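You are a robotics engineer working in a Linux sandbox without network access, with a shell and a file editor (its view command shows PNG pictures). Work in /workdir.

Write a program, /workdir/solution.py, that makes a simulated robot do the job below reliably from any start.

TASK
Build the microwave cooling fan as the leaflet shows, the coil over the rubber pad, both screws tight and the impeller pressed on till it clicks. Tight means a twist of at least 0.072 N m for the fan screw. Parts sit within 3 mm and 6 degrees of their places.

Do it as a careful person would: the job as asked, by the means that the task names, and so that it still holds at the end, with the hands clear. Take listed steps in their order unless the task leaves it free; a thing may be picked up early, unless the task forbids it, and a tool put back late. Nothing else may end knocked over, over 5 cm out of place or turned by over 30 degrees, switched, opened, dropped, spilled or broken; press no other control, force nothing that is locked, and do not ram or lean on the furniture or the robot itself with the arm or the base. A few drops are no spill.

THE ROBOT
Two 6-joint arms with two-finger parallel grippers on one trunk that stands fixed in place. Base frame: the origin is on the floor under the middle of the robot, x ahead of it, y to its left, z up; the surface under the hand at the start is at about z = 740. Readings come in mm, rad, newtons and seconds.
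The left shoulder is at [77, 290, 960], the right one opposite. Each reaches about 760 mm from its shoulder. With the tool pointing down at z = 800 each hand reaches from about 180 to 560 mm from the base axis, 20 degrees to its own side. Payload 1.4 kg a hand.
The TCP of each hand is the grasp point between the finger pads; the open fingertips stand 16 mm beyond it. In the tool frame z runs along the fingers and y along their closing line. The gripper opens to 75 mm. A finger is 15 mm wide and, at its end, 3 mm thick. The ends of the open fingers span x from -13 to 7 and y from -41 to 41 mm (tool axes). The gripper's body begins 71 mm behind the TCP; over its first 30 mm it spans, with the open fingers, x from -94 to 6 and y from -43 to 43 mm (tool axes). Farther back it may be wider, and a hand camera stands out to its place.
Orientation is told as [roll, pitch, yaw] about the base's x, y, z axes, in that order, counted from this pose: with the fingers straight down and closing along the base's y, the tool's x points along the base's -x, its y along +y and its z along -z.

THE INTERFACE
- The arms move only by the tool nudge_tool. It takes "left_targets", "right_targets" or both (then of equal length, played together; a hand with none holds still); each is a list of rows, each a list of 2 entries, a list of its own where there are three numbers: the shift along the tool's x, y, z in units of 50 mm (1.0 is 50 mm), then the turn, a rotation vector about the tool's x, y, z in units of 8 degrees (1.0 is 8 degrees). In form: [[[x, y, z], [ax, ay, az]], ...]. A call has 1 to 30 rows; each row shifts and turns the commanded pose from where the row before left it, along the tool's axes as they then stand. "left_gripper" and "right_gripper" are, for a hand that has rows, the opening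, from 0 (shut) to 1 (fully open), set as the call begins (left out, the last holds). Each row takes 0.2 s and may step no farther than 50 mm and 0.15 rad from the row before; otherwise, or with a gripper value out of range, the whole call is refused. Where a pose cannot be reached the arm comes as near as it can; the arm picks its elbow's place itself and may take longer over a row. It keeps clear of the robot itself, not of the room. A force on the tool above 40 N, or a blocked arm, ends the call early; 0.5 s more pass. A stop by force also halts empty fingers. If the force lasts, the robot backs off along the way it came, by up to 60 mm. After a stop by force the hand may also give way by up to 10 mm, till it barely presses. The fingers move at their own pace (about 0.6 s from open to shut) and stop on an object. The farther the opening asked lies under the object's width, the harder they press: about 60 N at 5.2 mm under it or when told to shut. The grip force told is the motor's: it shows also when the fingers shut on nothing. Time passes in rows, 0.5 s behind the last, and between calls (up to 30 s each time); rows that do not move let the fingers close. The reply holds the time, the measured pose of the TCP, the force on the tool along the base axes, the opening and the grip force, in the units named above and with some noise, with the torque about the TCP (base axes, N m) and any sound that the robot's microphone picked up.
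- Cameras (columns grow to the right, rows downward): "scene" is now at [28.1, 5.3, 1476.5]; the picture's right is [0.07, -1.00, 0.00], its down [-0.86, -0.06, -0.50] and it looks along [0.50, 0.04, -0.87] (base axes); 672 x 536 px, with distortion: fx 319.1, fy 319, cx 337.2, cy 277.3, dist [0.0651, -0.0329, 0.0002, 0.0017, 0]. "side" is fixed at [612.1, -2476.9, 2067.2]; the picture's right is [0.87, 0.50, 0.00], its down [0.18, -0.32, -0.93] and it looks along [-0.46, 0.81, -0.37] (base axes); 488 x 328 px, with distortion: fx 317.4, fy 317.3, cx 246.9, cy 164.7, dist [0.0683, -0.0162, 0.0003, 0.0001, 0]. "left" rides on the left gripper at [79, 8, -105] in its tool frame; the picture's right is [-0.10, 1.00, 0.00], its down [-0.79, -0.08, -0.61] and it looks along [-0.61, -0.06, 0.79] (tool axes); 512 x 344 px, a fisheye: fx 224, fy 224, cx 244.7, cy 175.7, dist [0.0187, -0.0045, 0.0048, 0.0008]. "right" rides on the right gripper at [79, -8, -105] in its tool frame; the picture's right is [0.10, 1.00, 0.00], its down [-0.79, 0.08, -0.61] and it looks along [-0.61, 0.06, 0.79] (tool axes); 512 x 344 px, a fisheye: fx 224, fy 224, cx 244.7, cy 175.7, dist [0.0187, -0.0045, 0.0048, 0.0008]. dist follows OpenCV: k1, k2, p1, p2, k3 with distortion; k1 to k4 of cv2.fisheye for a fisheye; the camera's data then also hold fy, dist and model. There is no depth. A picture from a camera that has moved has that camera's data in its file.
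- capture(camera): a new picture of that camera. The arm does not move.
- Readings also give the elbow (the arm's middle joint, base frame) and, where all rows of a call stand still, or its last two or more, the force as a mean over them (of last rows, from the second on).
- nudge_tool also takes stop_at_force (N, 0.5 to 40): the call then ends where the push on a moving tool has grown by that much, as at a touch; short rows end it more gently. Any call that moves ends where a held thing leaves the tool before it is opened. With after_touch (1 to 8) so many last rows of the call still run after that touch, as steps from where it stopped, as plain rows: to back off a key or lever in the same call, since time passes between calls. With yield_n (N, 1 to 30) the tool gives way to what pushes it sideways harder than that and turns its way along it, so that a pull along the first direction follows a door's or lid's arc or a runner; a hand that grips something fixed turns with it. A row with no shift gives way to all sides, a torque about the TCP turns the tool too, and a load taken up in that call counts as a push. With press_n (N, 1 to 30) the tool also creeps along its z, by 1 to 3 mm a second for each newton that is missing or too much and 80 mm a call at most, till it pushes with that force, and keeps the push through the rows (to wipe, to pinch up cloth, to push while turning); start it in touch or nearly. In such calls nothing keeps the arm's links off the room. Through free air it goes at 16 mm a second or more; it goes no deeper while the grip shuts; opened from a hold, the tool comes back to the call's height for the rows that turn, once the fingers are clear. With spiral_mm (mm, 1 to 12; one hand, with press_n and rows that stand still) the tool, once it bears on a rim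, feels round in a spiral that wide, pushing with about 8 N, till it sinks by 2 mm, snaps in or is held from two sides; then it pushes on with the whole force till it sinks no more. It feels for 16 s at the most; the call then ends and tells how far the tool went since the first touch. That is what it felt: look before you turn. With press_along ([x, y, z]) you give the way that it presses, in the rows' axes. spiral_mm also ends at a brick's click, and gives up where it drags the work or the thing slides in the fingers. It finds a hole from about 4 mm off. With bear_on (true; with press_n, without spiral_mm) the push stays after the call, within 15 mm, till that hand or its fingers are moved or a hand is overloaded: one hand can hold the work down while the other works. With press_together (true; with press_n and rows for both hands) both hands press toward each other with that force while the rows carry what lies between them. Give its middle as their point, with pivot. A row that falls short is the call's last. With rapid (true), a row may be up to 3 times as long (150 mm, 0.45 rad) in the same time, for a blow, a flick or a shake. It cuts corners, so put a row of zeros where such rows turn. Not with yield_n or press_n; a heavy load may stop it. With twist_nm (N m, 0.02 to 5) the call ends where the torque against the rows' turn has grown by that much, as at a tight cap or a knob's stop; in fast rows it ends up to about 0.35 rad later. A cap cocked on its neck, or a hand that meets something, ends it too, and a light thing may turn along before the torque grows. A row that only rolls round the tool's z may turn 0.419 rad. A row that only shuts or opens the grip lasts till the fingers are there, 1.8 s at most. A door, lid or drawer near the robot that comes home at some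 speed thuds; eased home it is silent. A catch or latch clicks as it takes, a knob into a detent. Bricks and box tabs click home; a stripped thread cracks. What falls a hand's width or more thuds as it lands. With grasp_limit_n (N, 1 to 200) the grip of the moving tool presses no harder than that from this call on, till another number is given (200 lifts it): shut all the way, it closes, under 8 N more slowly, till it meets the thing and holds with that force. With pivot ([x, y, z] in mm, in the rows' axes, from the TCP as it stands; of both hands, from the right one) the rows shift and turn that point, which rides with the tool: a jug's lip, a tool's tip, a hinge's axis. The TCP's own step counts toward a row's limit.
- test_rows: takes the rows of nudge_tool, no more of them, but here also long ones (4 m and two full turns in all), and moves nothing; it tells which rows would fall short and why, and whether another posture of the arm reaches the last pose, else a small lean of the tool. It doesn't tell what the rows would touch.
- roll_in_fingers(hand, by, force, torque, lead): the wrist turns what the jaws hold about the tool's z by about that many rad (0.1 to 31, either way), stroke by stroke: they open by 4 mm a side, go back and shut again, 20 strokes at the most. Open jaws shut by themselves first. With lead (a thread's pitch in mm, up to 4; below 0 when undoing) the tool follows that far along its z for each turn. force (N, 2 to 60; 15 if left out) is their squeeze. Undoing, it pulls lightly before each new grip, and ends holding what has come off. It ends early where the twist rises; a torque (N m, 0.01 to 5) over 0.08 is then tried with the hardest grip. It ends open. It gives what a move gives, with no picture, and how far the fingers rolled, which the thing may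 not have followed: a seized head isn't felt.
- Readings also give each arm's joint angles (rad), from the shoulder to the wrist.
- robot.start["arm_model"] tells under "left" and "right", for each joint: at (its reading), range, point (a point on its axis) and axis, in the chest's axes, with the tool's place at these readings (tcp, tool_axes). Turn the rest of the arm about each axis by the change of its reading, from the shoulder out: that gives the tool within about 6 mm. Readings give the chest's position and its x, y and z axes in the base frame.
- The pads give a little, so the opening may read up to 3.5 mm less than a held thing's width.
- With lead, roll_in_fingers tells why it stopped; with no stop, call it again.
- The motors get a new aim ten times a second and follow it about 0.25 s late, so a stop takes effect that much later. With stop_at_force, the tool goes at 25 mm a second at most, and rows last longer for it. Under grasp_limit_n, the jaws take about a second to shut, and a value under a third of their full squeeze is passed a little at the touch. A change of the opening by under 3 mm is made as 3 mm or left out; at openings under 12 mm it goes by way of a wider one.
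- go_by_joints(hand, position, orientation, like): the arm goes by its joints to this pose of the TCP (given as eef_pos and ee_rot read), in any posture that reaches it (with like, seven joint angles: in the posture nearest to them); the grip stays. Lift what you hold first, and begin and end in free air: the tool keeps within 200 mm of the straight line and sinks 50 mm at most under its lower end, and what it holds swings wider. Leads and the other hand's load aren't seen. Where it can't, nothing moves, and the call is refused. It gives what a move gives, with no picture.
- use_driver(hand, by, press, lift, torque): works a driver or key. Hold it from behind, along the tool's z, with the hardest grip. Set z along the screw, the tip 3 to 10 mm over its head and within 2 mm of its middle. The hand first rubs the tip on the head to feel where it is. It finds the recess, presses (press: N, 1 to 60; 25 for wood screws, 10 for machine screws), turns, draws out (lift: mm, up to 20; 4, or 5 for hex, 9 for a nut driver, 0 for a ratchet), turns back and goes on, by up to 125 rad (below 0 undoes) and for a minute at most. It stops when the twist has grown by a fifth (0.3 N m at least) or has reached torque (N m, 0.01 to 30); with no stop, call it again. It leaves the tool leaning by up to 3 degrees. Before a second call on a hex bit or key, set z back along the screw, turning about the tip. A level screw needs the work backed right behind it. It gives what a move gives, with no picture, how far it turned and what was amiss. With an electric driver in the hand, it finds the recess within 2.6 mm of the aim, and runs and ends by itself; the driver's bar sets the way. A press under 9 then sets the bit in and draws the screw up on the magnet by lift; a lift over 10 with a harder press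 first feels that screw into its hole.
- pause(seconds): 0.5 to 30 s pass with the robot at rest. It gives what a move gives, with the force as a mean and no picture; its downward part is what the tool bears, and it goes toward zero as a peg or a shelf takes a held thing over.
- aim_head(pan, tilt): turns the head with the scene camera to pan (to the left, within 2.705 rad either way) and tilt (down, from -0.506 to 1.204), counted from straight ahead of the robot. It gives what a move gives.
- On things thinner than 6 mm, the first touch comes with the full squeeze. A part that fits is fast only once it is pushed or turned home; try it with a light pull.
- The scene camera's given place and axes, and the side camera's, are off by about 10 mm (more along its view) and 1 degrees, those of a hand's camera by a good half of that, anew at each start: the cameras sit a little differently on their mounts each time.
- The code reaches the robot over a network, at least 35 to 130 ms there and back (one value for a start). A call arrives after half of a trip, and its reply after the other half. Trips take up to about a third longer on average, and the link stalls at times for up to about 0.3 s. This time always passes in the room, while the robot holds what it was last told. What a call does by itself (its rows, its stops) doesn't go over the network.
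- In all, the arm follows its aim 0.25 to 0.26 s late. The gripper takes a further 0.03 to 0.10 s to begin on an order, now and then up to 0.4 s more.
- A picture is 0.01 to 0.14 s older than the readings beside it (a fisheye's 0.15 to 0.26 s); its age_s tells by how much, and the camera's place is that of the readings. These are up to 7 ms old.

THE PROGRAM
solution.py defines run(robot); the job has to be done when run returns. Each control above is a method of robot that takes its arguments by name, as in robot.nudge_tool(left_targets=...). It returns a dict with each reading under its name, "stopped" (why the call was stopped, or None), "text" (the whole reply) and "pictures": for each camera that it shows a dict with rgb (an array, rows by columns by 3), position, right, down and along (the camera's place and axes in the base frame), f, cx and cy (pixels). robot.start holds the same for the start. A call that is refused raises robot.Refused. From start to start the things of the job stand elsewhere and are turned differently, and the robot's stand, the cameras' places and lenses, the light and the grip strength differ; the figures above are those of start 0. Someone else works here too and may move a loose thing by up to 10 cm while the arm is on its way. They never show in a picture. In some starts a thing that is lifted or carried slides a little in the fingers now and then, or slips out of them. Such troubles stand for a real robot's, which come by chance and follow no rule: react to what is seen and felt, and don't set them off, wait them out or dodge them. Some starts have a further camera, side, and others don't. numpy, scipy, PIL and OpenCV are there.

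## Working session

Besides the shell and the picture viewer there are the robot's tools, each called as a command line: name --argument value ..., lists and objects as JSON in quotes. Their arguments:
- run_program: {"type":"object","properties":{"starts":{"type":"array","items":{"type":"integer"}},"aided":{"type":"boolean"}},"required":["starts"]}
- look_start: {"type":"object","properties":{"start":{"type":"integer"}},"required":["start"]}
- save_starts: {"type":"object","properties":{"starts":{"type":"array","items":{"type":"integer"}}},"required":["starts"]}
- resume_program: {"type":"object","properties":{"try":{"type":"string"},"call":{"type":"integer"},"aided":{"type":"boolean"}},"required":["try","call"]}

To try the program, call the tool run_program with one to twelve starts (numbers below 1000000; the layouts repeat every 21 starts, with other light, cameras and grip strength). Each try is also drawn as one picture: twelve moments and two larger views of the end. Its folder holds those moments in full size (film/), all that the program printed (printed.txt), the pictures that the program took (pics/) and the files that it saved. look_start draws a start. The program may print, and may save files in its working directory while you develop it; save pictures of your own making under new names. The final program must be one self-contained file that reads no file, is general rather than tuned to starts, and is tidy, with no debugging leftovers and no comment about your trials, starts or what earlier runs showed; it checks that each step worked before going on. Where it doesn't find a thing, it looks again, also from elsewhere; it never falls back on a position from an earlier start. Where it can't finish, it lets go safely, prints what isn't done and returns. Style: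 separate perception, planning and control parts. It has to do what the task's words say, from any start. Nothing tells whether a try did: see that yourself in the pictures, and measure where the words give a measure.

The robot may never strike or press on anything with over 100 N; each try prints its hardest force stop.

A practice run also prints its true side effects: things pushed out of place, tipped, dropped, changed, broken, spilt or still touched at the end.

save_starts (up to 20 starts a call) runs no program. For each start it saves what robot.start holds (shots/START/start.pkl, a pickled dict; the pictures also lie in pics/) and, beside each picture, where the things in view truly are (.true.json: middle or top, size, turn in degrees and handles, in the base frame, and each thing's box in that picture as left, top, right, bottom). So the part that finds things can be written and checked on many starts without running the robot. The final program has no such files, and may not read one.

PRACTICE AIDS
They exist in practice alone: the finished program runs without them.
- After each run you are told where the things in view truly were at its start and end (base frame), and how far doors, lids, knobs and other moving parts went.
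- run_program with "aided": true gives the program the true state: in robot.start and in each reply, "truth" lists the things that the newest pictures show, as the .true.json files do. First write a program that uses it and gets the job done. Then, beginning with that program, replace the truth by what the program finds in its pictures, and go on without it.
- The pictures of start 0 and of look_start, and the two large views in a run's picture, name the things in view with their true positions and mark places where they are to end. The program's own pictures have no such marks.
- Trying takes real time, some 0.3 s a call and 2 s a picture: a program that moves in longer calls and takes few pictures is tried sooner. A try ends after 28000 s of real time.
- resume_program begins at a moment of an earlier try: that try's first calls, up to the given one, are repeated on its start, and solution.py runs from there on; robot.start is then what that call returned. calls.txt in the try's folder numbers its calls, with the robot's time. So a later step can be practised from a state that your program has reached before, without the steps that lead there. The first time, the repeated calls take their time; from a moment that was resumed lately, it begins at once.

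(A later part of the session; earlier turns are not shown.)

```bash
cd /workdir && cat src/35_map.py src/40_calib.py src/45_bench.py
```

```text
# ======================================================================
# Perception: the bench from above
# ======================================================================

class Chart:
    """A grid of cells over the bench; rows run along x and columns along y."""

    CELL = 2.0

    def __init__(self, low, high):
        self.corner = np.array(low, float)
        self.size = tuple(4 * np.ceil((np.array(high) - low) / self.CELL / 4).astype(int))

    def cells(self, points):
        index = np.clip(((points[..., :2] - self.corner) / self.CELL).astype(int), 0, np.array(self.size) - 1)
        return index[..., 0], index[..., 1]

    def centres(self, stride=1):
        axes = [(np.arange(n // stride) + 0.5) * stride * self.CELL for n in self.size]
        return np.stack(np.meshgrid(*axes, indexing="ij"), -1) + self.corner

    def lay(self, picture, layers, height):
        """A picture's layers laid onto a level plane above the table, and how sharply it sees each cell."""
        coarse = self.centres(4)
        points = np.dstack([coarse, np.full(coarse.shape[:2], TABLE_Z + height)])
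        camera = picture.camera
        pixels = cv2.resize(picture.project(apply(inverse(camera), points)).astype(np.float32), self.size[::-1])
        sharpness = (camera[2, 3] - TABLE_Z - height) * 300 ** 2 / norm(points - camera[:3, 3]) ** 3
        return (cv2.remap(layers, pixels, None, cv2.INTER_LINEAR),
                cv2.resize(np.clip(sharpness, 0, 2).astype(np.float32), self.size[::-1]))

    def fuse(self, pictures, masks, colour, height):
        """How well each cell has a colour, the sharper pictures counting more; and how well it is seen."""
        total, weight = np.zeros(self.size, np.float32), np.zeros(self.size, np.float32)
        for picture, mask in zip(pictures, masks):
            laid, sharpness = self.lay(picture, cv2.merge([picture.share(colour) * mask, 255 * mask]), height)
            sharpness *= sharpness / 255
            total += laid[..., 0] * sharpness
            weight += laid[..., 1] * sharpness
        return total / (weight + 1e-4), weight

    @classmethod
    def around(cls, point, reach):
        return cls(point[:2] - reach, point[:2] + reach)

    @classmethod
    def disc(cls, radius):
        offsets = np.arange(-(radius // cls.CELL), radius // cls.CELL + 1) * cls.CELL
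        return (np.hypot(offsets, offsets[:, None]) <= radius).astype(np.uint8)

    @classmethod
    def footprint(cls, points, reach):
        """The cells under these points, in a square of cells whose middle is the origin."""
        half = int(reach / cls.CELL) + 1
        out = np.zeros((2 * half + 1, 2 * half + 1), np.float32)
        out[tuple(np.rint(points[:, :2] / cls.CELL).astype(int).T + half)] = 1
        return out


BENCH = Chart((120, -600), (840, 600))


def search(part, rest, pictures, masks, chart, count, yaws=None):
    """The likeliest poses of a part, with their scores: its colours should show within a rim of bare table."""
    layers = [chart.fuse(pictures, masks, patch.colour, patch.height) for patch in part.patches]
    bare, seen = chart.fuse(pictures, masks, BARE, part.patches[0].height)
    free = np.where(seen > 1e-3, bare, 0.6).astype(np.float32)
    if yaws is None:
        period = part.period if lean(rest) < 1 else 2 * np.pi
        yaws = np.arange(0, period, np.clip(6 / part.shape.ball[1], 0.12, 0.4)) if period else [0.0]
    skin, reach = part.shape.skin, norm(apply(rest, part.shape.skin)[:, :2]).max() + 10
    scores = np.ones((len(yaws), *chart.size), np.float32)
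    for score, yaw in zip(scores, yaws):
        points = apply(turn(2, yaw) @ rest, skin)
        for patch, (layer, _) in zip(part.patches, layers):
            inside = chart.footprint(points[(skin[:, 1] > patch.ys[0]) & (skin[:, 1] < patch.ys[1])], reach)
            score *= mean_under(layer, inside) ** (1 / len(layers))
        whole = chart.footprint(points, reach)
        score *= mean_under(free, cv2.dilate(whole, chart.disc(9)) - cv2.dilate(whole, chart.disc(3))) ** min(2, 35 / reach)
    best, centres, found = scores.max(0), chart.centres(), []
    for _ in range(count):
        cell = np.unravel_index(best.argmax(), best.shape)
        found.append((best[cell], planar(*centres[cell], yaws[scores[:, cell[0], cell[1]].argmax()]) @ rest))
        best[norm(centres - centres[cell]) < max(13, 0.7 * part.shape.ball[1])] = -1
    return found


def mean_under(layer, cells):
    return np.maximum(cv2.filter2D(layer, -1, cells / cells.sum(), borderType=cv2.BORDER_CONSTANT), 0)


def map_clutter(pictures, things):
    """The heights of whatever else stands on the bench, and the cells that are bare table."""
    masks = [picture.beside(things) for picture in pictures]
    bare, seen = BENCH.fuse(pictures, masks, BARE, 1)
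    bare = opened(bare > 0.5, 4)
    outline = max(cv2.findContours(opened(bare, 16), cv2.RETR_EXTERNAL, cv2.CHAIN_APPROX_SIMPLE)[0], key=cv2.contourArea)
    top = cv2.erode(cv2.fillConvexPoly(np.zeros_like(bare), cv2.convexHull(outline), 1), BENCH.disc(6))
    heights, standing = np.zeros(BENCH.size, np.float32), (top > bare) & (seen > 1e-4)
    for level, ceiling in ((3, 11), (11, 20), (20, 32)):
        open_air, seen = BENCH.fuse(pictures, masks, BARE, level)
        heights[standing & (open_air < 0.3) & (seen > 1e-4)] = TABLE_Z + ceiling
    heights = cv2.morphologyEx(heights, cv2.MORPH_OPEN, np.ones((2, 2), np.uint8))
    wooden = cv2.dilate(opened(BENCH.fuse(pictures, masks, WOOD, 10)[0] > 0.4, 4), BENCH.disc(6)) > 0
    heights[wooden] = np.minimum(heights[wooden], TABLE_Z + 19)
    heights[find_leaflet(pictures, bare, top, things)] = TABLE_Z + 300
    return heights, bare * top > 0


def find_leaflet(pictures, bare, top, things):
    """The cells that the leaflet stands on or hides: a wide pale stretch within the table's outline."""
    covered = 1 - bare
    for thing in things:
        covered[norm(BENCH.centres() - thing.middle[:2]) < thing.radius] = 0
    pale = cv2.blur(BENCH.fuse(pictures, [picture.clear for picture in pictures], GREY, 1)[0], (25, 25)) > 0.4
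    core = (depth_inside(covered) > 58) & (top > 0) & pale
    return (depth_inside(~core) < 100) & (opened(covered, 10) > 0)


def opened(cells, radius):
    return cv2.morphologyEx(cells.astype(np.uint8), cv2.MORPH_OPEN, Chart.disc(radius))


def depth_inside(cells):
    """How far (mm) each cell lies inside a region."""
    return Chart.CELL * cv2.distanceTransform(cells.astype(np.uint8), cv2.DIST_L2, 5)

# ======================================================================
# Perception: calibration
# ======================================================================

class Calibration:
    """Where the hand and its camera truly are for given readings."""

    OFFSET, FLEX, HAND, ROOT = slice(0, 6), slice(6, 12), slice(12, 18), slice(18, 24)
    USUAL = np.r_[np.zeros(6), 0, 0.0006, 0.001, 0.010, 0.015, 0, np.zeros(12)]
    SPREAD = np.r_[0.03, 0.02, 0.02, 0.04, 0.03, 0.06, 1e-6, 4e-4, 4e-4, 0.004, 0.004, 1e-6,
                   0.8, 0.6, 0.6, 0.004, 0.007, 0.004, 1.0, 1.0, 3.0, 0.004, 0.007, 1e-6]
    JOINT_NOISE = 0.0013

    def __init__(self, kinematics, mount):
        self.kinematics, self.mount = kinematics, mount
        self.values = self.USUAL.copy()
        self.table_tint = None

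    def _trunk(self, values):
        return shift(*self.kinematics.root) @ from_twist(values[self.ROOT]) @ shift(*-self.kinematics.root)

    def tool(self, q, values=None, torques=None):
        v = self.values if values is None else values
        torques = self.kinematics.gravity_torques(q) if torques is None else torques
        flange = self.kinematics.forward(q + v[self.OFFSET] + v[self.FLEX] * torques)
        return self._trunk(v) @ flange @ from_twist(v[self.HAND])

    def joints(self, tools):
        """The readings that bring the hand to these poses, and their margins from the limits."""
        v = self.values
        q, _ = self.kinematics.solve(inverse(self._trunk(v)) @ tools @ inverse(from_twist(v[self.HAND])))
        read = q - v[self.OFFSET] - v[self.FLEX] * self.kinematics.gravity_torques(q)
        return read, self.kinematics.margin(read)

    def find_mount(self, pictures):
        """Places the camera on the hand by the outlines of the fingers."""
        sights = [Sight(p, Hand.shape(round(p.opening, 1)), self.mount) for p in pictures]
        steps = lattice(1.5, 16, 13, 20)
        best = steps[sum(scan(s, np.eye(4), steps) for s in sights).argmax()]
        fit = fit_pose(sights, shift(*best), spread(6, 0.006), expected=np.eye(4))
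        if fit.quality < 0.5:
            raise Failed("the hand's camera does not show the fingers clearly")
        self.mount = inverse(fit.frame) @ self.mount

    def find_tint(self, pictures):
        """Takes the commonest tint on the bench for the table's, as this camera shows it."""
        tints = np.vstack([p.logarithms[2::4, 2::4, 1:][p.on_bench] for p in pictures])
        counts, *edges = np.histogram2d(*tints.T, bins=np.arange(-0.7, 0.7, 0.01))
        peak = np.unravel_index(cv2.GaussianBlur(counts, (0, 0), 1.2).argmax(), counts.shape)
        self.table_tint = edges[0][list(peak)] + 0.005


@dataclass
class Sighting:
    """A thing's pose in a camera's frame, and the covariance of that pose."""

    picture: Picture
    thing: Thing
    seen: np.ndarray
    covariance: np.ndarray


def calibrate(sightings):
    """Fits the arms' errors, and the places of the sighted things on the table, to the sightings."""
    things = list(dict.fromkeys(s.thing for s in sightings))
    calibrations = list(dict.fromkeys(s.picture.arm.calibration for s in sightings))
    frames, count = np.array([thing.frame for thing in things]), 3 * len(things)

    def misfit_of(calibration):
        group = [s for s in sightings if s.picture.arm.calibration is calibration]
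        index = [things.index(s.thing) for s in group]
        joints = np.array([s.picture.joints for s in group])
        torques = calibration.kinematics.gravity_torques(joints)
        seen = calibration.mount @ np.array([s.seen for s in group])
        jacobians = calibration.kinematics.jacobian(joints, frames[index, :3, 3]) * Calibration.JOINT_NOISE
        local = np.array([np.kron(np.eye(2), frame[:3, :3].T) for frame in frames[index]]) @ jacobians
        noise = np.array([s.covariance for s in group]) + local @ local.swapaxes(1, 2) + spread(0.3, 0.003)
        whiten = np.linalg.inv(np.linalg.cholesky(noise))

        def misfit(scaled, places):
            tools = calibration.tool(joints, Calibration.USUAL + scaled * Calibration.SPREAD, torques)
            error = inverse(places[index]) @ tools @ seen
            return (whiten @ np.c_[error[:, :3, 3], rotation_vector(error[:, :3, :3])][..., None]).ravel()
        return misfit

    def places_of(x):
        steps = x[:count].reshape(-1, 3)
        places = turn(2, steps[:, 2] / 100) @ frames
        places[:, :3, 3] = frames[:, :3, 3] + steps * (1, 1, 0)
        return places

    def residuals(x):
        places = places_of(x)
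        errors = np.concatenate([f(scaled, places) for f, scaled in zip(misfits, np.split(x[count:], len(misfits)))])
        return np.r_[errors / (1 + (errors / 2.5) ** 2) ** 0.3, x[:count] / 100, x[count:]]

    misfits = [misfit_of(calibration) for calibration in calibrations]
    start = np.r_[np.zeros(count), np.concatenate([(c.values - c.USUAL) / c.SPREAD for c in calibrations])]
    solution = least_squares(residuals, start, method="lm", max_nfev=10 * len(start), ftol=1e-3).x
    for calibration, scaled in zip(calibrations, np.split(solution[count:], len(calibrations))):
        calibration.values = Calibration.USUAL + scaled * Calibration.SPREAD
    for thing, place in zip(things, places_of(solution)):
        thing.frame = place

# ======================================================================
# Perception: what stands where
# ======================================================================

class Bench:
    """What is known of the bench: the base with what is built on it, the loose parts and all else."""

    SEARCH_ORDER = (STATOR, IMPELLER, BLUE_BRIDGE, ROTOR, FLAT_BRIDGE, COLLAR, SPACER, GROMMET, SCREW)
    LANDMARKS = (BLUE_BRIDGE, FLAT_BRIDGE, COLLAR, SPACER, GROMMET)
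    LEAST_SCORE = 0.1

    def __init__(self):
        self.base = None
        self.built = []
        self.loose = []
        self.vacated = []
        self.clutter = np.zeros(BENCH.size, np.float32)
        self.bare = np.zeros(BENCH.size, bool)

    @property
    def assembly(self):
        return [self.base] + [Thing(thing.part, self.base.frame @ thing.frame) for thing in self.built]

    @property
    def things(self):
        return self.assembly + self.loose

    def relief(self, without=None):
        return Relief([thing for thing in self.things if thing is not without], self.clutter, without)

    def missing(self, part):
        """How many parts of this kind are neither built in nor known on the bench."""
        return sum(slot.part is part for slot in LEAFLET) - sum(thing.part is part for thing in self.things)

    def sight(self, picture, thing, held=None):
        """A thing in a picture, with the hand and whatever else may hide it."""
        camera = picture.camera
        screens = [(Hand.shape(round(picture.opening)), picture.tool)]
        way = thing.middle - camera[:3, 3]
        for other in self.things + [held] * (held is not None):
            offset = other.middle - camera[:3, 3]
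            aside = norm(offset - way * np.clip(offset @ way / (way @ way), 0, 1))
            if aside < thing.radius + other.radius and (other.part is not thing.part or norm(offset - way) > 8):
                screens.append((other.part.shape, other.frame))
        return Sight(picture, thing.part.shape, camera, screens)

    def best_sights(self, pictures, thing, count):
        """The sights that show most of a thing, and from nearest."""
        distances = [norm(picture.camera[:3, 3] - thing.middle) for picture in pictures]
        sights = [(self.sight(picture, thing), d) for picture, d in zip(pictures, distances) if d < 560]
        shown = np.array([len(sight.edges(thing.frame)[0]) for sight, _ in sights])
        merits = shown / np.array([d for _, d in sights]) ** 2
        return [sights[i][0] for i in np.argsort(-merits)[:count] if shown[i] > max(0.5 * shown.max(), 12)]

    def find_base(self, pictures):
        """Finds the base in pictures of arms that are not calibrated yet, and calibrates them by it."""
        half_turn = np.arange(0, np.pi, 0.1)
        rough = search(BASE, BASE.rest, pictures, [p.clear for p in pictures], BENCH, 1, half_turn[::3])[0][1]
        self.base, near, fits = Thing(BASE, rough), Chart.around(rough[:3, 3], 145), []
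        for sight in self.best_sights(pictures, self.base, 9):
            frame = search(BASE, BASE.rest, [sight.picture], [sight.picture.clear], near, 1, half_turn)[0][1]
            way = unit(frame[:3, 3] - sight.camera[:3, 3])
            steps = np.vstack([lattice(2.5, 8, 8, 0) + depth * way for depth in (-20, 0, 20)])
            fit = max((locate([sight], frame @ turn(2, flip), steps, spread(10, 0.06), turn(2, [-0.05, 0, 0.05]),
                              (6, 5, 4, 3, 2, 2, 1.5, 1.5)) for flip in (0, np.pi)), key=lambda fit: fit.quality)
            if fit.quality > 0.6:
                fits.append((sight, fit))
        if not fits:
            raise Failed("the fan's base is not to be seen")
        best = max(fits, key=lambda pair: pair[1].quality * np.sqrt(pair[1].count))[1].frame
        self.base.frame = planar(*best[:2, 3], heading(best))
        calibrate([Sighting(sight.picture, self.base, inverse(sight.camera) @ fit.frame, fit.covariance)
                   for sight, fit in fits if abs(wrap(heading(fit.frame) - heading(best))) < 0.5])

    def refine(self, pictures, reach):
        """Calibrates the arms by the base and by the small flat parts, each sought this far from its place."""
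        sightings = []
        for sight in self.best_sights(pictures, self.base, 20):
            fit = locate([sight], self.base.frame, lattice(2, reach, reach, 0), spread(8, 0.04), reaches=(5, 4, 3, 2, 1.5, 1.5))
            if fit.quality > 0.58:
                sightings.append(Sighting(sight.picture, self.base, inverse(sight.camera) @ fit.frame, 1.5 * fit.covariance))
        for thing in [thing for thing in self.loose if thing.part in self.LANDMARKS]:
            for sight in self.best_sights(pictures, thing, 7):
                fit = locate([sight], thing.frame, lattice(1.5, 5, 5, 0), spread((4, 4, 0.1), (1e-3, 1e-3, 0.05)))
                way = inverse(fit.frame) @ sight.camera[:, 3]
                covariance = spread(0.003 * norm(way), 1.0)
                covariance[:3, :3] += 0.01 * np.outer(way[:3], way[:3])
                if fit.quality > 0.5:
                    sightings.append(Sighting(sight.picture, thing, inverse(sight.camera) @ fit.frame, covariance))
        if sightings:
            calibrate(sightings)

    def find(self, part, pictures, chart=BENCH, rests=None, ignored=()):
        """Adds those of the missing parts of a kind that the pictures show."""
        masks = [picture.beside([*self.things, *ignored]) for picture in pictures]
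        rated = []
        for rest in rests or [part.rest]:
            for score, frame in search(part, rest, pictures, masks, chart, self.missing(part) + 5):
                thing = Thing(part, frame)
                sights = self.best_sights(pictures, thing, 4) if score > self.LEAST_SCORE else []
                if sights:
                    quality = self.settle(thing, sights)
                    rated.append((0.5 * score + quality, thing))
                    DBG.append((part.name,score,quality,thing)) #DBG
        for merit, thing in sorted(rated, key=lambda pair: -pair[0]):
            if merit > 0.58 and self.missing(part) and all(norm(thing.middle - other.middle) > 9 for other in self.things):
                self.loose.append(thing)

    @staticmethod
    def settle(thing, sights):
        """Fits a thing that lies on the table to its sights. Returns how well they show it, each by itself."""
        tilt = 0.12 if thing.part is STATOR else 1e-3
        swing = 4 / thing.radius * (thing.part.period > 0 or lean(thing.frame) > 1)
        turns = thing.swung(np.unique(np.array([-0.7, 0, 0.7]) * swing))
        doubt = spread((3, 3, 0.5 + 30 * tilt), (tilt, tilt, swing + 1e-3), thing.upright)
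        steps = lattice(2, 8, 8, 4) + 2 * UP if thing.part is STATOR else lattice(1.5, 5, 5, 0)
        thing.frame = locate(sights, thing.frame, steps, doubt, turns, (4, 3, 3, 2, 2, 1.5)).frame
        return np.mean([fit_pose([sight], thing.frame, spread(1.5, 1e-3), (3, 2, 1.5)).quality for sight in sights])

    def survey(self, pictures):
        """Finds the missing parts, and maps what else stands about."""
        for part in self.SEARCH_ORDER:
            if self.missing(part):
                self.find(part, pictures)
        self.clutter, self.bare = map_clutter(pictures, self.things)

    def remove(self, thing):
        """Notes that a loose thing is no longer where it was."""
        self.loose.remove(thing)
        self.vacated.append(Thing(thing.part, thing.frame))

    def resight(self, thing, picture, reach=9.0):
        """A loose thing's pose by a close picture, or None if it is not there."""
        lying, large = lean(thing.frame) > 1, thing.radius > 20
        tilt = 0.05 if thing.part is STATOR else 0.012 if large else 1e-3
        swing = 0.3 if lying else 0.1 * (thing.part.period > 0)
        angles = HEADINGS if lying and reach > 5 else np.unique(swing * np.arange(-2, 3) / 2)
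        doubt = spread((4, 4, 3 if large else 0.5), (tilt, tilt, swing + 1e-3), thing.upright)
        sight, steps = self.sight(picture, thing), lattice(1.0, reach, reach, 0)
        fits = [locate([sight], thing.frame, steps, doubt, thing.swung(half)) for half in np.array_split(angles, 1 + 3 * (len(angles) > 5))]
        fit = max(fits, key=lambda fit: fit.quality)
        colour = colour_shown(sight, Thing(thing.part, fit.frame))
        seen('resight '+thing.part.name, sight, fit, thing.frame, 'colour %.2f'%colour, [round(f.quality,2) for f in fits]) #DBG
        return fit.frame if fit.quality > 0.45 and colour > 0.3 else None

    def sight_base(self, picture, held=None):
        """The base's pose as this picture shows it, with the arm's error at that posture; or None."""
        sight = self.sight(picture, self.base, held)
        fit = locate([sight], self.base.frame, lattice(1.5, 6, 6, 0), spread(4, 0.02), reaches=(5, 4, 3, 2, 2, 1.5, 1.5))
        seen('base', sight, fit, self.base.frame) #DBG
        return fit.frame if fit.quality > 0.55 and fit.count > 50 else None

    def sight_built(self, picture, part, frame, doubt, held=None, steps=np.zeros((1, 3))):
        """Fits a part of the assembly that is expected at this pose."""
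        sight = self.sight(picture, Thing(part, frame), held)
        fit = locate([sight], frame, steps, doubt)
        seen('built '+part.name, sight, fit, frame) #DBG
        return fit


def colour_shown(sight, thing):
    """How much of a thing's visible skin has one of its colours."""
    picture, shape = sight.picture, thing.part.shape
    points = shape.skin[::1 + len(shape.skin) // 1500]
    points = points[~shape.hides(apply(inverse(thing.frame), sight.camera[:3, 3]), points, -1.1)]
    pixels = picture.project(apply(inverse(sight.camera) @ thing.frame, points))
    columns, rows = np.rint(pixels[picture.inside(pixels)]).astype(int).T
    shares = np.maximum.reduce([picture.share(patch.colour) for patch in thing.part.patches])[rows, columns]
    clear = picture.clear[rows, columns]
    return (shares * clear / 255).sum() / (clear.sum() + 5)


@dataclass(eq=False)
class Load:
    """A part in a hand, with its pose in the tool's frame."""

    part: Part
    grip: Grip
    in_hand: np.ndarray

    def __post_init__(self):
        """The pads centre the part and square it up."""
        axes, closing = self.in_hand[:3, :3], np.array([0.0, 1.0, 0.0])
        across = unit(closing - axes[1, 2] * axes[:, 2]) if self.grip.axis is None else axes[:, self.grip.axis]
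        point = apply(self.in_hand, self.grip.point)
        squaring = rotation(np.cross(across * np.sign(across[1]), closing))
        self.in_hand = pose(squaring, point * (1, 0, 1)) @ shift(*-point) @ self.in_hand

    def at(self, tool):
        return Thing(self.part, tool @ self.in_hand)

    @property
    def points(self):
        skin = self.part.shape.skin
        return apply(self.in_hand, skin[::1 + len(skin) // 400])

    def resight(self, picture):
        """Follows the part where it has slid or swung between the pads."""
        sight = Sight(picture, self.part.shape, picture.arm.calibration.mount, [(Hand.shape(round(picture.opening, 1)), np.eye(4))])
        down = unit(-picture.tool[2, :3] * (1, 0, 1))
        axes = self.in_hand[:3, :3].T @ np.c_[np.cross((0, 1, 0), down), (0, 1, 0), down]
        doubt = spread((0.4, 0.2, 1.2), (0.008, 0.04, 0.008), pose(axes, self.grip.point))
        swings = pose(axes, self.grip.point) @ turn(1, np.arange(-2, 3) * 0.07) @ inverse(pose(axes, self.grip.point))
        fit = fit_pose([sight], self.in_hand, doubt, (3, 2, 2, 1.5, 1.5))
        slid = locate([sight], self.in_hand, np.arange(-2, 9)[:, None] * down, doubt, swings)
        best = slid if slid.quality > fit.quality + 0.05 else fit
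        seen('held '+self.part.name, sight, best, self.in_hand, 'slid' if best is slid else '', best.frame[:3,3]) #DBG
        self.in_hand = best.frame
```

```bash
cd /workdir && cat src/50_plan.py src/60_arm.py
```

```text
# ======================================================================
# Planning: free space
# ======================================================================

class Relief:
    """The heights of all that stands on the bench, to keep the hands clear of it."""

    # Grades of clearance: the room (mm) round the fingers and round the hand's casing.
    GRADES = ((1.5, 5.0), (3.0, 8.0), (5.0, 12.0), (8.0, 16.0))
    PENALTY = np.array([np.inf, 3.0, 1.2, 0.3, 0.0])

    def __init__(self, things, clutter, vacated=None):
        self.heights = clutter.copy()
        for thing in things:
            points = apply(thing.frame, thing.part.shape.skin)
            np.maximum.at(self.heights, BENCH.cells(points), points[:, 2].astype(np.float32))
        if vacated is not None:
            footprint = np.zeros(BENCH.size, np.uint8)
            cells = BENCH.cells(apply(vacated.frame, vacated.part.shape.skin))
            footprint[cells] = 1
            self.heights[footprint > 0] = 0

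    @lru_cache(maxsize=12)
    def widened(self, room):
        return cv2.dilate(self.heights, BENCH.disc(room + 0.6))

    def clears(self, points, room):
        return (points[..., 2] > self.widened(room)[BENCH.cells(points)] + room / 4).all(-1)

    def grade(self, tools, opening):
        """From 0, where the hand would hit something, to 4, where it has ample room."""
        fingers, casing = apply(tools, Hand.finger_points(round(opening))), apply(tools, Hand.casing_points())
        above = casing[..., 2].min(-1) - TABLE_Z
        grades = sum(self.clears(fingers, near) & self.clears(casing, far) & (above > far) for near, far in self.GRADES)
        return grades * clear_of_trunk(casing)


def clear_of_trunk(points):
    return (points[..., 0] > 140).all(-1)


def joint_line(start, end):
    return np.linspace(start, end, 3 + int(np.abs(end - start).max() / 0.05))


def straight(calibration, start, end):
    """Joint angles along a straight line of the hand, or None where it is out of reach."""
    twist = to_twist(inverse(start) @ end)
    shares = np.linspace(0, 1, 3 + int(max(norm(twist[:3]), 300 * norm(twist[3:])) / 8))
    path, margins = calibration.joints(np.array([blend(start, end, share) for share in shares]))
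    return path if margins.min() > 0.01 else None


def plan_transit(calibration, relief, start, end, opening, load=None):
    """A way from one posture to another that keeps the hand, and the points of its load, over everything."""
    lifts = sorted(itertools.product((0.0, 0.08, 0.16, 0.28, 0.45), repeat=2), key=sum)
    for least in (4, 2, 0):
        for first, second in lifts:
            stops = [start, start - first * SHOULDER, end - second * SHOULDER, end]
            middle = joint_line(stops[1], stops[2])
            tools = calibration.tool(middle)
            if (calibration.kinematics.margin(middle).min() > 0.01 and relief.grade(tools, opening).min() >= max(least, 1)
                    and Hand.lowest(tools, opening).min() > TABLE_Z + 5 * least
                    and (load is None or relief.clears(apply(tools, load), 2.0 + 3 * least).all()
                         and apply(tools, load)[..., 2].min() > TABLE_Z + 4 * least)):
                return np.vstack([joint_line(*stops[:2]), middle, joint_line(*stops[2:])])
    raise Failed("there is no free way for the arm")


SHOULDER = np.eye(6)[1]


def plan_view(arm, target, relief, distance, earlier=()):
    """A posture in which the camera looks at the target, as unlike the earlier postures as may be; or None."""
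    tools = (turn(2, HEADINGS)[:, None] @ turn(1, np.arange(-1.0, 0.4, 0.15)) @ TOOL_DOWN).reshape(-1, 4, 4)
    sight = unit(np.array([-0.2, 0.0, 1.0]))
    tools[:, :3, 3] = target - apply(tools, arm.calibration.mount[:3, 3] + distance * sight)
    joints, margins = arm.calibration.joints(tools)
    costs = 2 + 2 * (tools[:, 2, :3] @ sight) + 0.1 * norm(joints - arm.joints) + 0.03 / np.maximum(margins, 0.01)
    if len(earlier):
        costs -= np.minimum(norm((joints[:, None] - earlier) * (2, 1, 1, 1, 1, 0.5)).min(1), 1.5)
    usable = (margins > 0.08) & (Hand.lowest(tools, Hand.FULL_OPENING) > TABLE_Z + 35)
    if usable.any():
        usable[usable] = relief.grade(moved(tools[usable], -20 * UP), Hand.FULL_OPENING) == 4
    return joints[usable][costs[usable].argmin()] if usable.any() else None


# ======================================================================
# Planning: grasps
# ======================================================================

@dataclass
class Grasp:
    """How a hand takes a part: the part's pose in the tool's frame, and how wide the fingers come."""

    grip: Grip
    in_hand: np.ndarray
    on_table: bool
    opening: float = 0.0
    cost: float = 0.0


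@dataclass
class Transfer:
    arm: object
    grasp: Grasp
    goal: np.ndarray
    cost: float


PITCHES = np.arange(-0.95, 0.76, 0.1) + 0.05
PICK_HOVER = 32.0
RELEASE_ROOM = 7.0


def closing_lines(frame, grip):
    if grip.axis is not None:
        lines = frame[:3, grip.axis] * np.array([[1], [-1]])
    elif abs(frame[2, 2]) > 0.9:
        lines = np.c_[np.cos(HEADINGS), np.sin(HEADINGS)] @ frame[:3, :2].T
    else:
        lines = unit(np.cross(UP, frame[:3, 2])) * np.array([[1], [-1]])
    return lines[np.abs(lines[:, 2]) < 0.45]


def list_grasps(thing):
    grasps = []
    for grip in thing.part.grips:
        for line in closing_lines(thing.frame, grip):
            down = unit(line * line[2] - UP)
            level = pose(np.c_[np.cross(line, down), line, down], apply(thing.frame, grip.point))
            tools = level @ turn(1, PITCHES) @ shift(*-Hand.PAD)
            depths = TABLE_Z - Hand.lowest(tools, grip.width)
            grasps += [Grasp(grip, inverse(moved(tool, depth * UP * (depth > -2))) @ thing.frame, depth > -2)
                       for tool, depth in zip(tools, depths)]
    return grasps


def posture_cost(arm, tools, rise):
    """What speaks against these poses of the hand, each with the line above it; infinite if out of reach."""
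    joints, margins = arm.calibration.joints(tools)
    margins = np.minimum(margins, arm.calibration.joints(moved(tools, rise * UP))[1])
    tilt = np.arccos(np.clip(-tools[..., 2, 2], -1, 1))
    return np.where(margins > 0.04, 0.04 / np.maximum(margins, 0.04) + tilt ** 2, np.inf), joints


def usable_grasps(arm, thing, relief):
    """The grasps that this arm reaches, each with the opening that leaves most room."""
    grasps = list_grasps(thing)
    if not grasps:
        return []
    tools = thing.frame @ inverse(np.array([grasp.in_hand for grasp in grasps]))
    costs, _ = posture_cost(arm, tools, PICK_HOVER)
    for grasp in grasps:
        grasp.cost = np.inf
    for grip in thing.part.grips:
        chosen = [i for i, grasp in enumerate(grasps) if grasp.grip is grip and np.isfinite(costs[i])]
        for room in (22, 15, 10) if chosen else ():
            opening = min(grip.width + room, Hand.FULL_OPENING)
            penalties = Relief.PENALTY[relief.grade(moved(tools[chosen], 2 * UP), opening)]
            for i, cost in zip(chosen, costs[chosen] + penalties + grip.cost):
                if cost < grasps[i].cost:
                    grasps[i].cost, grasps[i].opening = cost, opening
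    return [grasp for grasp in grasps if np.isfinite(grasp.cost)]


def plan_transfer(arm, grasps, goals, relief, rise, goal_costs=0.0, precise=False):
    """The best pair of a grasp and a goal pose of the part, or None."""
    if not grasps:
        return None
    tools = goals @ inverse(np.array([grasp.in_hand for grasp in grasps]))[:, None]
    costs, joints = posture_cost(arm, tools, rise)
    costs += np.array([grasp.cost for grasp in grasps])[:, None] + goal_costs
    costs += 0.6 * precise * np.cos(joints[..., 5]) ** 2
    widths = np.array([grasp.grip.width for grasp in grasps])
    best = Transfer(arm, None, None, np.inf)
    order = np.argsort(costs, axis=None)[:3000]
    for batch in np.array_split(order, 1 + len(order) // 100):
        rows, columns = np.unravel_index(batch, costs.shape)
        totals = costs[rows, columns]
        if not totals[0] < best.cost:
            break
        for width in set(widths[rows]):
            same = (widths[rows] == width) & np.isfinite(totals)
            opening = min(width + RELEASE_ROOM, Hand.FULL_OPENING)
            totals[same] += Relief.PENALTY[relief.grade(moved(tools[rows[same], columns[same]], 4 * UP), opening)]
        k = totals.argmin()
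        if totals[k] < best.cost:
            best = Transfer(arm, grasps[rows[k]], goals[columns[k]], totals[k])
    return best if best.grasp else None


def fitting_poses(slot, base):
    """All poses in which a part fills its slot."""
    angles = np.arange(0, 2 * np.pi - 0.01, slot.part.period) if slot.part.keyed else HEADINGS
    return base @ slot.frame @ turn(2, angles)


def cheapest(transfers):
    return min(filter(None, transfers), key=lambda transfer: transfer.cost, default=None)

# ======================================================================
# Control: the arm
# ======================================================================

class Dropped(Failed):
    """What the hand held has left it."""


class Slack:
    """Learns how far each joint's command has to lead the joint: friction, sag and the load's weight."""

    STIFFNESS = np.array([80.0, 80.0, 80.0, 10.0, 10.0, 10.0])
    NOISE = np.array([2.5, 4.0, 5.0, 4.0, 2.0, 2.0]) * 1e-3

    def __init__(self, kinematics):
        self.kinematics = kinematics
        self.state = np.r_[0, -4, -2, 0, 0, 0, 10, 27, 18, 22, 20, 19, 0] * 1e-3
        self.covariance = np.diag(np.r_[1.5, 4, 4, 3, 2, 2, 1.5, 3, 3, 3, 2, 2, 0] ** 2 * 1e-6)

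    def _terms(self, q, sense):
        weight = 9.81e-3 * self.kinematics.jacobian(q)[2] / self.STIFFNESS
        friction = np.ones(6)
        friction[1] += 0.06 * (self.kinematics.gravity_torques(q)[1] - 8)
        return np.c_[np.eye(6), np.diag(sense * friction), weight]

    def lead(self, q, sense=0.0):
        return self._terms(q, sense) @ self.state

    def friction(self, q):
        return self.lead(q, np.ones(6)) - self.lead(q)

    def learn(self, q, sense, lead):
        terms = self._terms(q, sense)[sense != 0]
        if len(terms):
            self.covariance[:6, :6] += np.diag((0.15 * self.NOISE) ** 2)
            spread = terms @ self.covariance @ terms.T + np.diag(self.NOISE[sense != 0] ** 2)
            bound = 2.5 * np.sqrt(np.diag(spread))
            gain = self.covariance @ terms.T @ np.linalg.inv(spread)
            self.state = self.state + gain @ np.clip(lead[sense != 0] - terms @ self.state, -bound, bound)
            self.covariance = self.covariance - gain @ terms @ self.covariance

    def carry(self, mass):
        self.state[12] = mass
        self.covariance[12] = self.covariance[:, 12] = 0
        self.covariance[12, 12] = (0.3 * mass) ** 2


class Arm:
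    """Moves one hand along paths of true poses."""

    ROW_MM, ROW_RAD, MOST_ROWS = 50.0, np.radians(8), 30
    LONGEST_MM, LONGEST_RAD = 48.0, 0.145
    SMALLEST_MOVE = 0.002
    TRIM_NOISE = np.array([0, 0, 0, 3.5, 2.0, 2.0]) * 1e-3
    LASH = np.array([1.5, 0.01, 0.01, 0.5, 0.8, 0.7]) * 1e-3
    WIND_UP = np.array([0.15, 0.05, 0.06, 0.06, 0.08, 0.07])

    def __init__(self, robot, side):
        self.robot, self.side = robot, side
        self.kinematics = Kinematics(side, robot.start)
        self.slack = Slack(self.kinematics)
        self.trim_lead = np.array([0, 0, 0, 11.0, 6.0, 7.5]) * 1e-3
        self.in_step = False
        self.heard = ""
        self.aim = self._pose_in(robot.start)
        self.motors, self.sense = self.kinematics.solve(self.aim)[0], np.zeros(6)
        self._read(robot.start)
        view = robot.start["pictures"][side]
        axes = Rotation.from_matrix(np.array([view["right"], view["down"], view["along"]]).T).as_matrix()
        self.calibration = Calibration(self.kinematics, inverse(self.aim) @ pose(axes, view["position"]))

    @property
    def tool(self):
        return self.calibration.tool(self.joints)

    def _pose_in(self, reply):
        axes = Rotation.from_euler("xyz", reply[self.side + "_ee_rot"]).as_matrix()
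        return pose(axes, reply[self.side + "_eef_pos"]) @ TOOL_DOWN

    def _read(self, reply):
        self.reply = reply
        self.opening = reply[self.side + "_gripper_width"]
        self.squeeze = reply[self.side + "_gripper_force"]
        angles = self.kinematics.own_angles(np.array(reply[self.side + "_joint angles"])[Kinematics.REAL_JOINTS])
        motors = self.kinematics.refine(angles, self._pose_in(reply))
        self.sense = np.clip(self.sense + (motors - self.motors) / self.LASH, -1, 1)
        self.motors = motors
        strain = np.clip(self.kinematics.solve(self.aim)[0] - motors, -0.08, 0.08)
        self.joints = motors - self.LASH * self.sense - self.WIND_UP * strain

    def photograph(self):
        return Picture(self.robot.capture(camera=self.side)["pictures"][self.side], self)

    def rows(self, aims):
        rows = []
        for aim in aims:
            twist = to_twist(inverse(self.aim) @ aim)
            count = int(max(norm(twist[:3]) / self.LONGEST_MM, norm(twist[3:]) / self.LONGEST_RAD)) + 1
            for stop in [blend(self.aim, aim, (i + 1) / count) for i in range(count)]:
                twist = to_twist(inverse(self.aim) @ stop)
                rows.append([(twist[:3] / self.ROW_MM).tolist(), (twist[3:] / self.ROW_RAD).tolist()])
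                self.aim = stop
        return rows

    def command(self, joint_rows, opening=None, **options):
        """Sends joint commands, one for each row."""
        rows = self.rows(self.kinematics.forward(np.array(joint_rows)))
        if opening is not None:
            options[self.side + "_gripper"] = float(np.clip(opening / Hand.FULL_OPENING, 0, 1))
        for first in range(0, len(rows), self.MOST_ROWS):
            reply = self.robot.nudge_tool(**{self.side + "_targets": rows[first:first + self.MOST_ROWS]}, **options)
            self.heard += reply["text"]
            if reply["stopped"] or "out of reach" in reply["text"]:
                self.aim, self.in_step = self._pose_in(reply), False
                self._read(reply)
                raise Failed(f"the {self.side} arm was stopped: {reply['stopped'] or 'out of reach'}")
            self._read(reply)

    def resynchronise(self):
        """Gives an absolute command, so that the commanded pose is known. The hand must be in free air."""
        if not self.in_step:
            aim = self.kinematics.forward(self.joints)
            angles = Rotation.from_matrix((aim @ TOOL_DOWN)[:3, :3]).as_euler("xyz")
            reply = self.robot.go_by_joints(hand=self.side, position=aim[:3, 3].tolist(), orientation=angles.tolist())
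            self.aim, self.in_step = aim, True
            self._read(reply)

    def _timed(self, path, speed):
        """Joint positions along a path, one for each row, slower toward both its ends."""
        tools = self.kinematics.forward(path)
        turns = norm(rotation_vector(tools[:-1, :3, :3].swapaxes(1, 2) @ tools[1:, :3, :3]))
        along = np.r_[0, np.cumsum(np.maximum(norm(np.diff(tools[:, :3, 3], axis=0)), 330 * turns))]
        marks = np.linspace(0, along[-1], 200)
        speeds = np.minimum(speed, np.minimum(45 + 3.5 * marks, 18 + 4 * marks[::-1]))
        times = np.r_[0, np.cumsum(np.diff(marks) / speeds[1:])]
        stops = np.interp(np.linspace(0, times[-1], 2 + int(times[-1] / 0.2))[1:], times, marks)
        return np.stack([np.interp(stops, along, angles) for angles in path.T], -1)

    def follow(self, path, speed=225.0, press=0.0, free=True, wait=0, **options):
        """Follows a path of joint angles, leading each joint by its friction.

        The hand first waits for some rows, and at the end the shoulder pushes on downward by press (mm).
        """
        reached, sense, travelled = self.joints, np.zeros(6), np.zeros(6)
        commands = []
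        for q in self._timed(np.vstack([reached, path]), speed):
            way = np.where(np.abs(q - reached) > self.SMALLEST_MOVE, np.sign(q - reached), sense)
            step = np.where(way * (q - reached) > 0, q - reached, 0)
            reached, travelled, sense = reached + step, np.where(way == sense, travelled, 0) + step, way
            commands.append(reached + self.slack.lead(q, sense))
        first = np.sign(np.round((commands[0] - self.joints - self.slack.lead(self.joints)) / 0.01))
        start = [self.joints + self.slack.lead(self.joints, share * first) for share in [0.0] * wait + [0.7]]
        end = [commands[-1], reached + self.slack.lead(reached)]
        if press:
            end = [commands[-1] + self._lowering(press / 2)] + [self._pressing(reached, press)] * 2
        self.command(start + commands + end, **options)
        if free and not press:
            self.slack.learn(reached, sense * (np.abs(travelled) > 0.012), commands[-1] - self.joints)

    def line_to(self, goal, start=None):
        path = straight(self.calibration, self.tool if start is None else start, goal)
        if path is None:
            raise Failed(f"the {self.side} arm cannot reach along that line")
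        return path

    def glide(self, goal, speed=120.0, **options):
        self.follow(self.line_to(goal), speed, **options)

    def grip(self, opening, **options):
        """Shuts or opens the fingers, the arm's command staying as it is."""
        self.command([self.kinematics.solve(self.aim)[0]], opening, **options)

    def _lowering(self, depth):
        """The turn of the shoulder that lowers the hand by this much."""
        return SHOULDER * depth / -self.kinematics.jacobian(self.joints)[2, 1]

    def _yielding(self, q, force):
        """How far the joints give under a force that the fingertips exert."""
        return self.kinematics.jacobian(q, apply(self.kinematics.forward(q), Hand.PAD))[:3].T @ force * 1e-3 / Slack.STIFFNESS

    def _pressing(self, q, depth):
        """The command that presses down by the shoulder while friction keeps the other joints still."""
        lowering = self._lowering(depth)
        braced = self._yielding(q, -UP)
        bound = 0.6 * self.slack.friction(q)
        return q + self.slack.lead(q, SHOULDER) + lowering + np.clip(braced * lowering[1] / braced[1], -bound, bound) * (1 - SHOULDER)

    def _lowered_to(self, point, height):
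        """The joint angles at which the shoulder alone has brought a point of the hand to this height."""
        q = self.joints
        for _ in range(3):
            place = apply(self.calibration.tool(q), point)
            q = q + SHOULDER * (height - place[2]) / self.kinematics.jacobian(q, place)[2, 1]
        return q

    def hover_for(self, goal, gap):
        """The pose from which the shoulder alone lowers the hand to the goal."""
        q, _ = self.calibration.joints(goal)
        return self.calibration.tool(q + SHOULDER * gap / self.kinematics.jacobian(q)[2, 1])

    def trim(self, goal, point, tolerance, span=0.0, tries=3):
        """Corrects with the wrist where a point of the hand will come down. The span (mm) weighs the turn."""
        target = apply(goal, point)
        weights = np.array([1, 1, 0, 9, 9, span])
        for attempt in range(tries + 1):
            q = self._lowered_to(point, target[2])
            tool = self.calibration.tool(q)
            error = weights * np.r_[target - apply(tool, point), rotation_vector(goal[:3, :3] @ tool[:3, :3].T)]
            self.miss = norm(error[[0, 1, 5]])
            if self.miss < tolerance or attempt == tries:
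                return self.miss
            effects = self.kinematics.jacobian(q, target)
            effects = weights[:, None] * (effects - np.outer(effects[:, 1], effects[2] / effects[2, 1]))
            steps = [np.linalg.solve(e.T @ e + np.diag([1, 1, 1, 1, 1, 60.0]), e.T @ error)
                     for e in (effects * np.r_[0, 0, 0, used] for used in itertools.product((0, 1), repeat=3))]
            self._step_wrist(min(steps[1:], key=lambda step: norm(error - effects @ step) ** 2 + 60 * step[5] ** 2
                                 + (norm(effects.T) ** 2) @ (self.TRIM_NOISE * (step != 0)) ** 2))

    def _step_wrist(self, step):
        """Lands wrist joints finely: each backs off and then comes to its goal in one short stroke."""
        q, used = self.joints, 1.0 * (step != 0)
        back = q + step - 0.018 * used + self.slack.lead(q, -used)
        stroke = q + step + self.slack.lead(q, used) + self.trim_lead * used
        self.command([back] * (2 if np.abs(step).max() < 0.03 else 3) + [stroke, q + step + self.slack.lead(q)])
        self.trim_lead += 0.3 * used * np.clip(q + step - self.joints, -0.008, 0.008)

    def dip(self, point, height, press):
        """Lowers a point of the hand to this height by the shoulder alone, and presses on by some mm."""
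        q, end = self.joints, self._pressing(self._lowered_to(point, height), press)
        start = q + self.slack.lead(q, SHOULDER)
        self.command([start + share * (end - start) for share in (0.15, 0.45, 0.75, 1, 1)])

    def rub(self, strength=3.0):
        """Keeps pressing while it pushes sideways all round, ever harder, till the part finds its guide."""
        pressing = self.kinematics.solve(self.aim)[0]
        angles, forces = np.arange(14) * 1.87, np.linspace(1.2, strength, 14)
        self.command([pressing + self._yielding(self.joints, force * np.array([np.cos(a), np.sin(a), 0])) * (1, 0, 1, 1, 1, 6)
                      for a, force in zip(angles, forces)] + [pressing])

    def push(self, force, rows=5):
        """Presses straight down with this force (N)."""
        q, start = self.joints, self.kinematics.solve(self.aim)[0]
        yielding = self._yielding(q, -force * UP)
        end = q + self.slack.lead(q, np.clip(yielding / self.slack.friction(q), -1, 1) * (SHOULDER + 0.5 * (1 - SHOULDER))) + yielding
        self.command(np.linspace(start, end, rows + 1)[1:])

    def ease(self, rows=2):
        """Takes the strain off the arm where it is."""
        self.command(np.linspace(self.kinematics.solve(self.aim)[0], self.joints + self.slack.lead(self.joints), rows + 1)[1:])
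```

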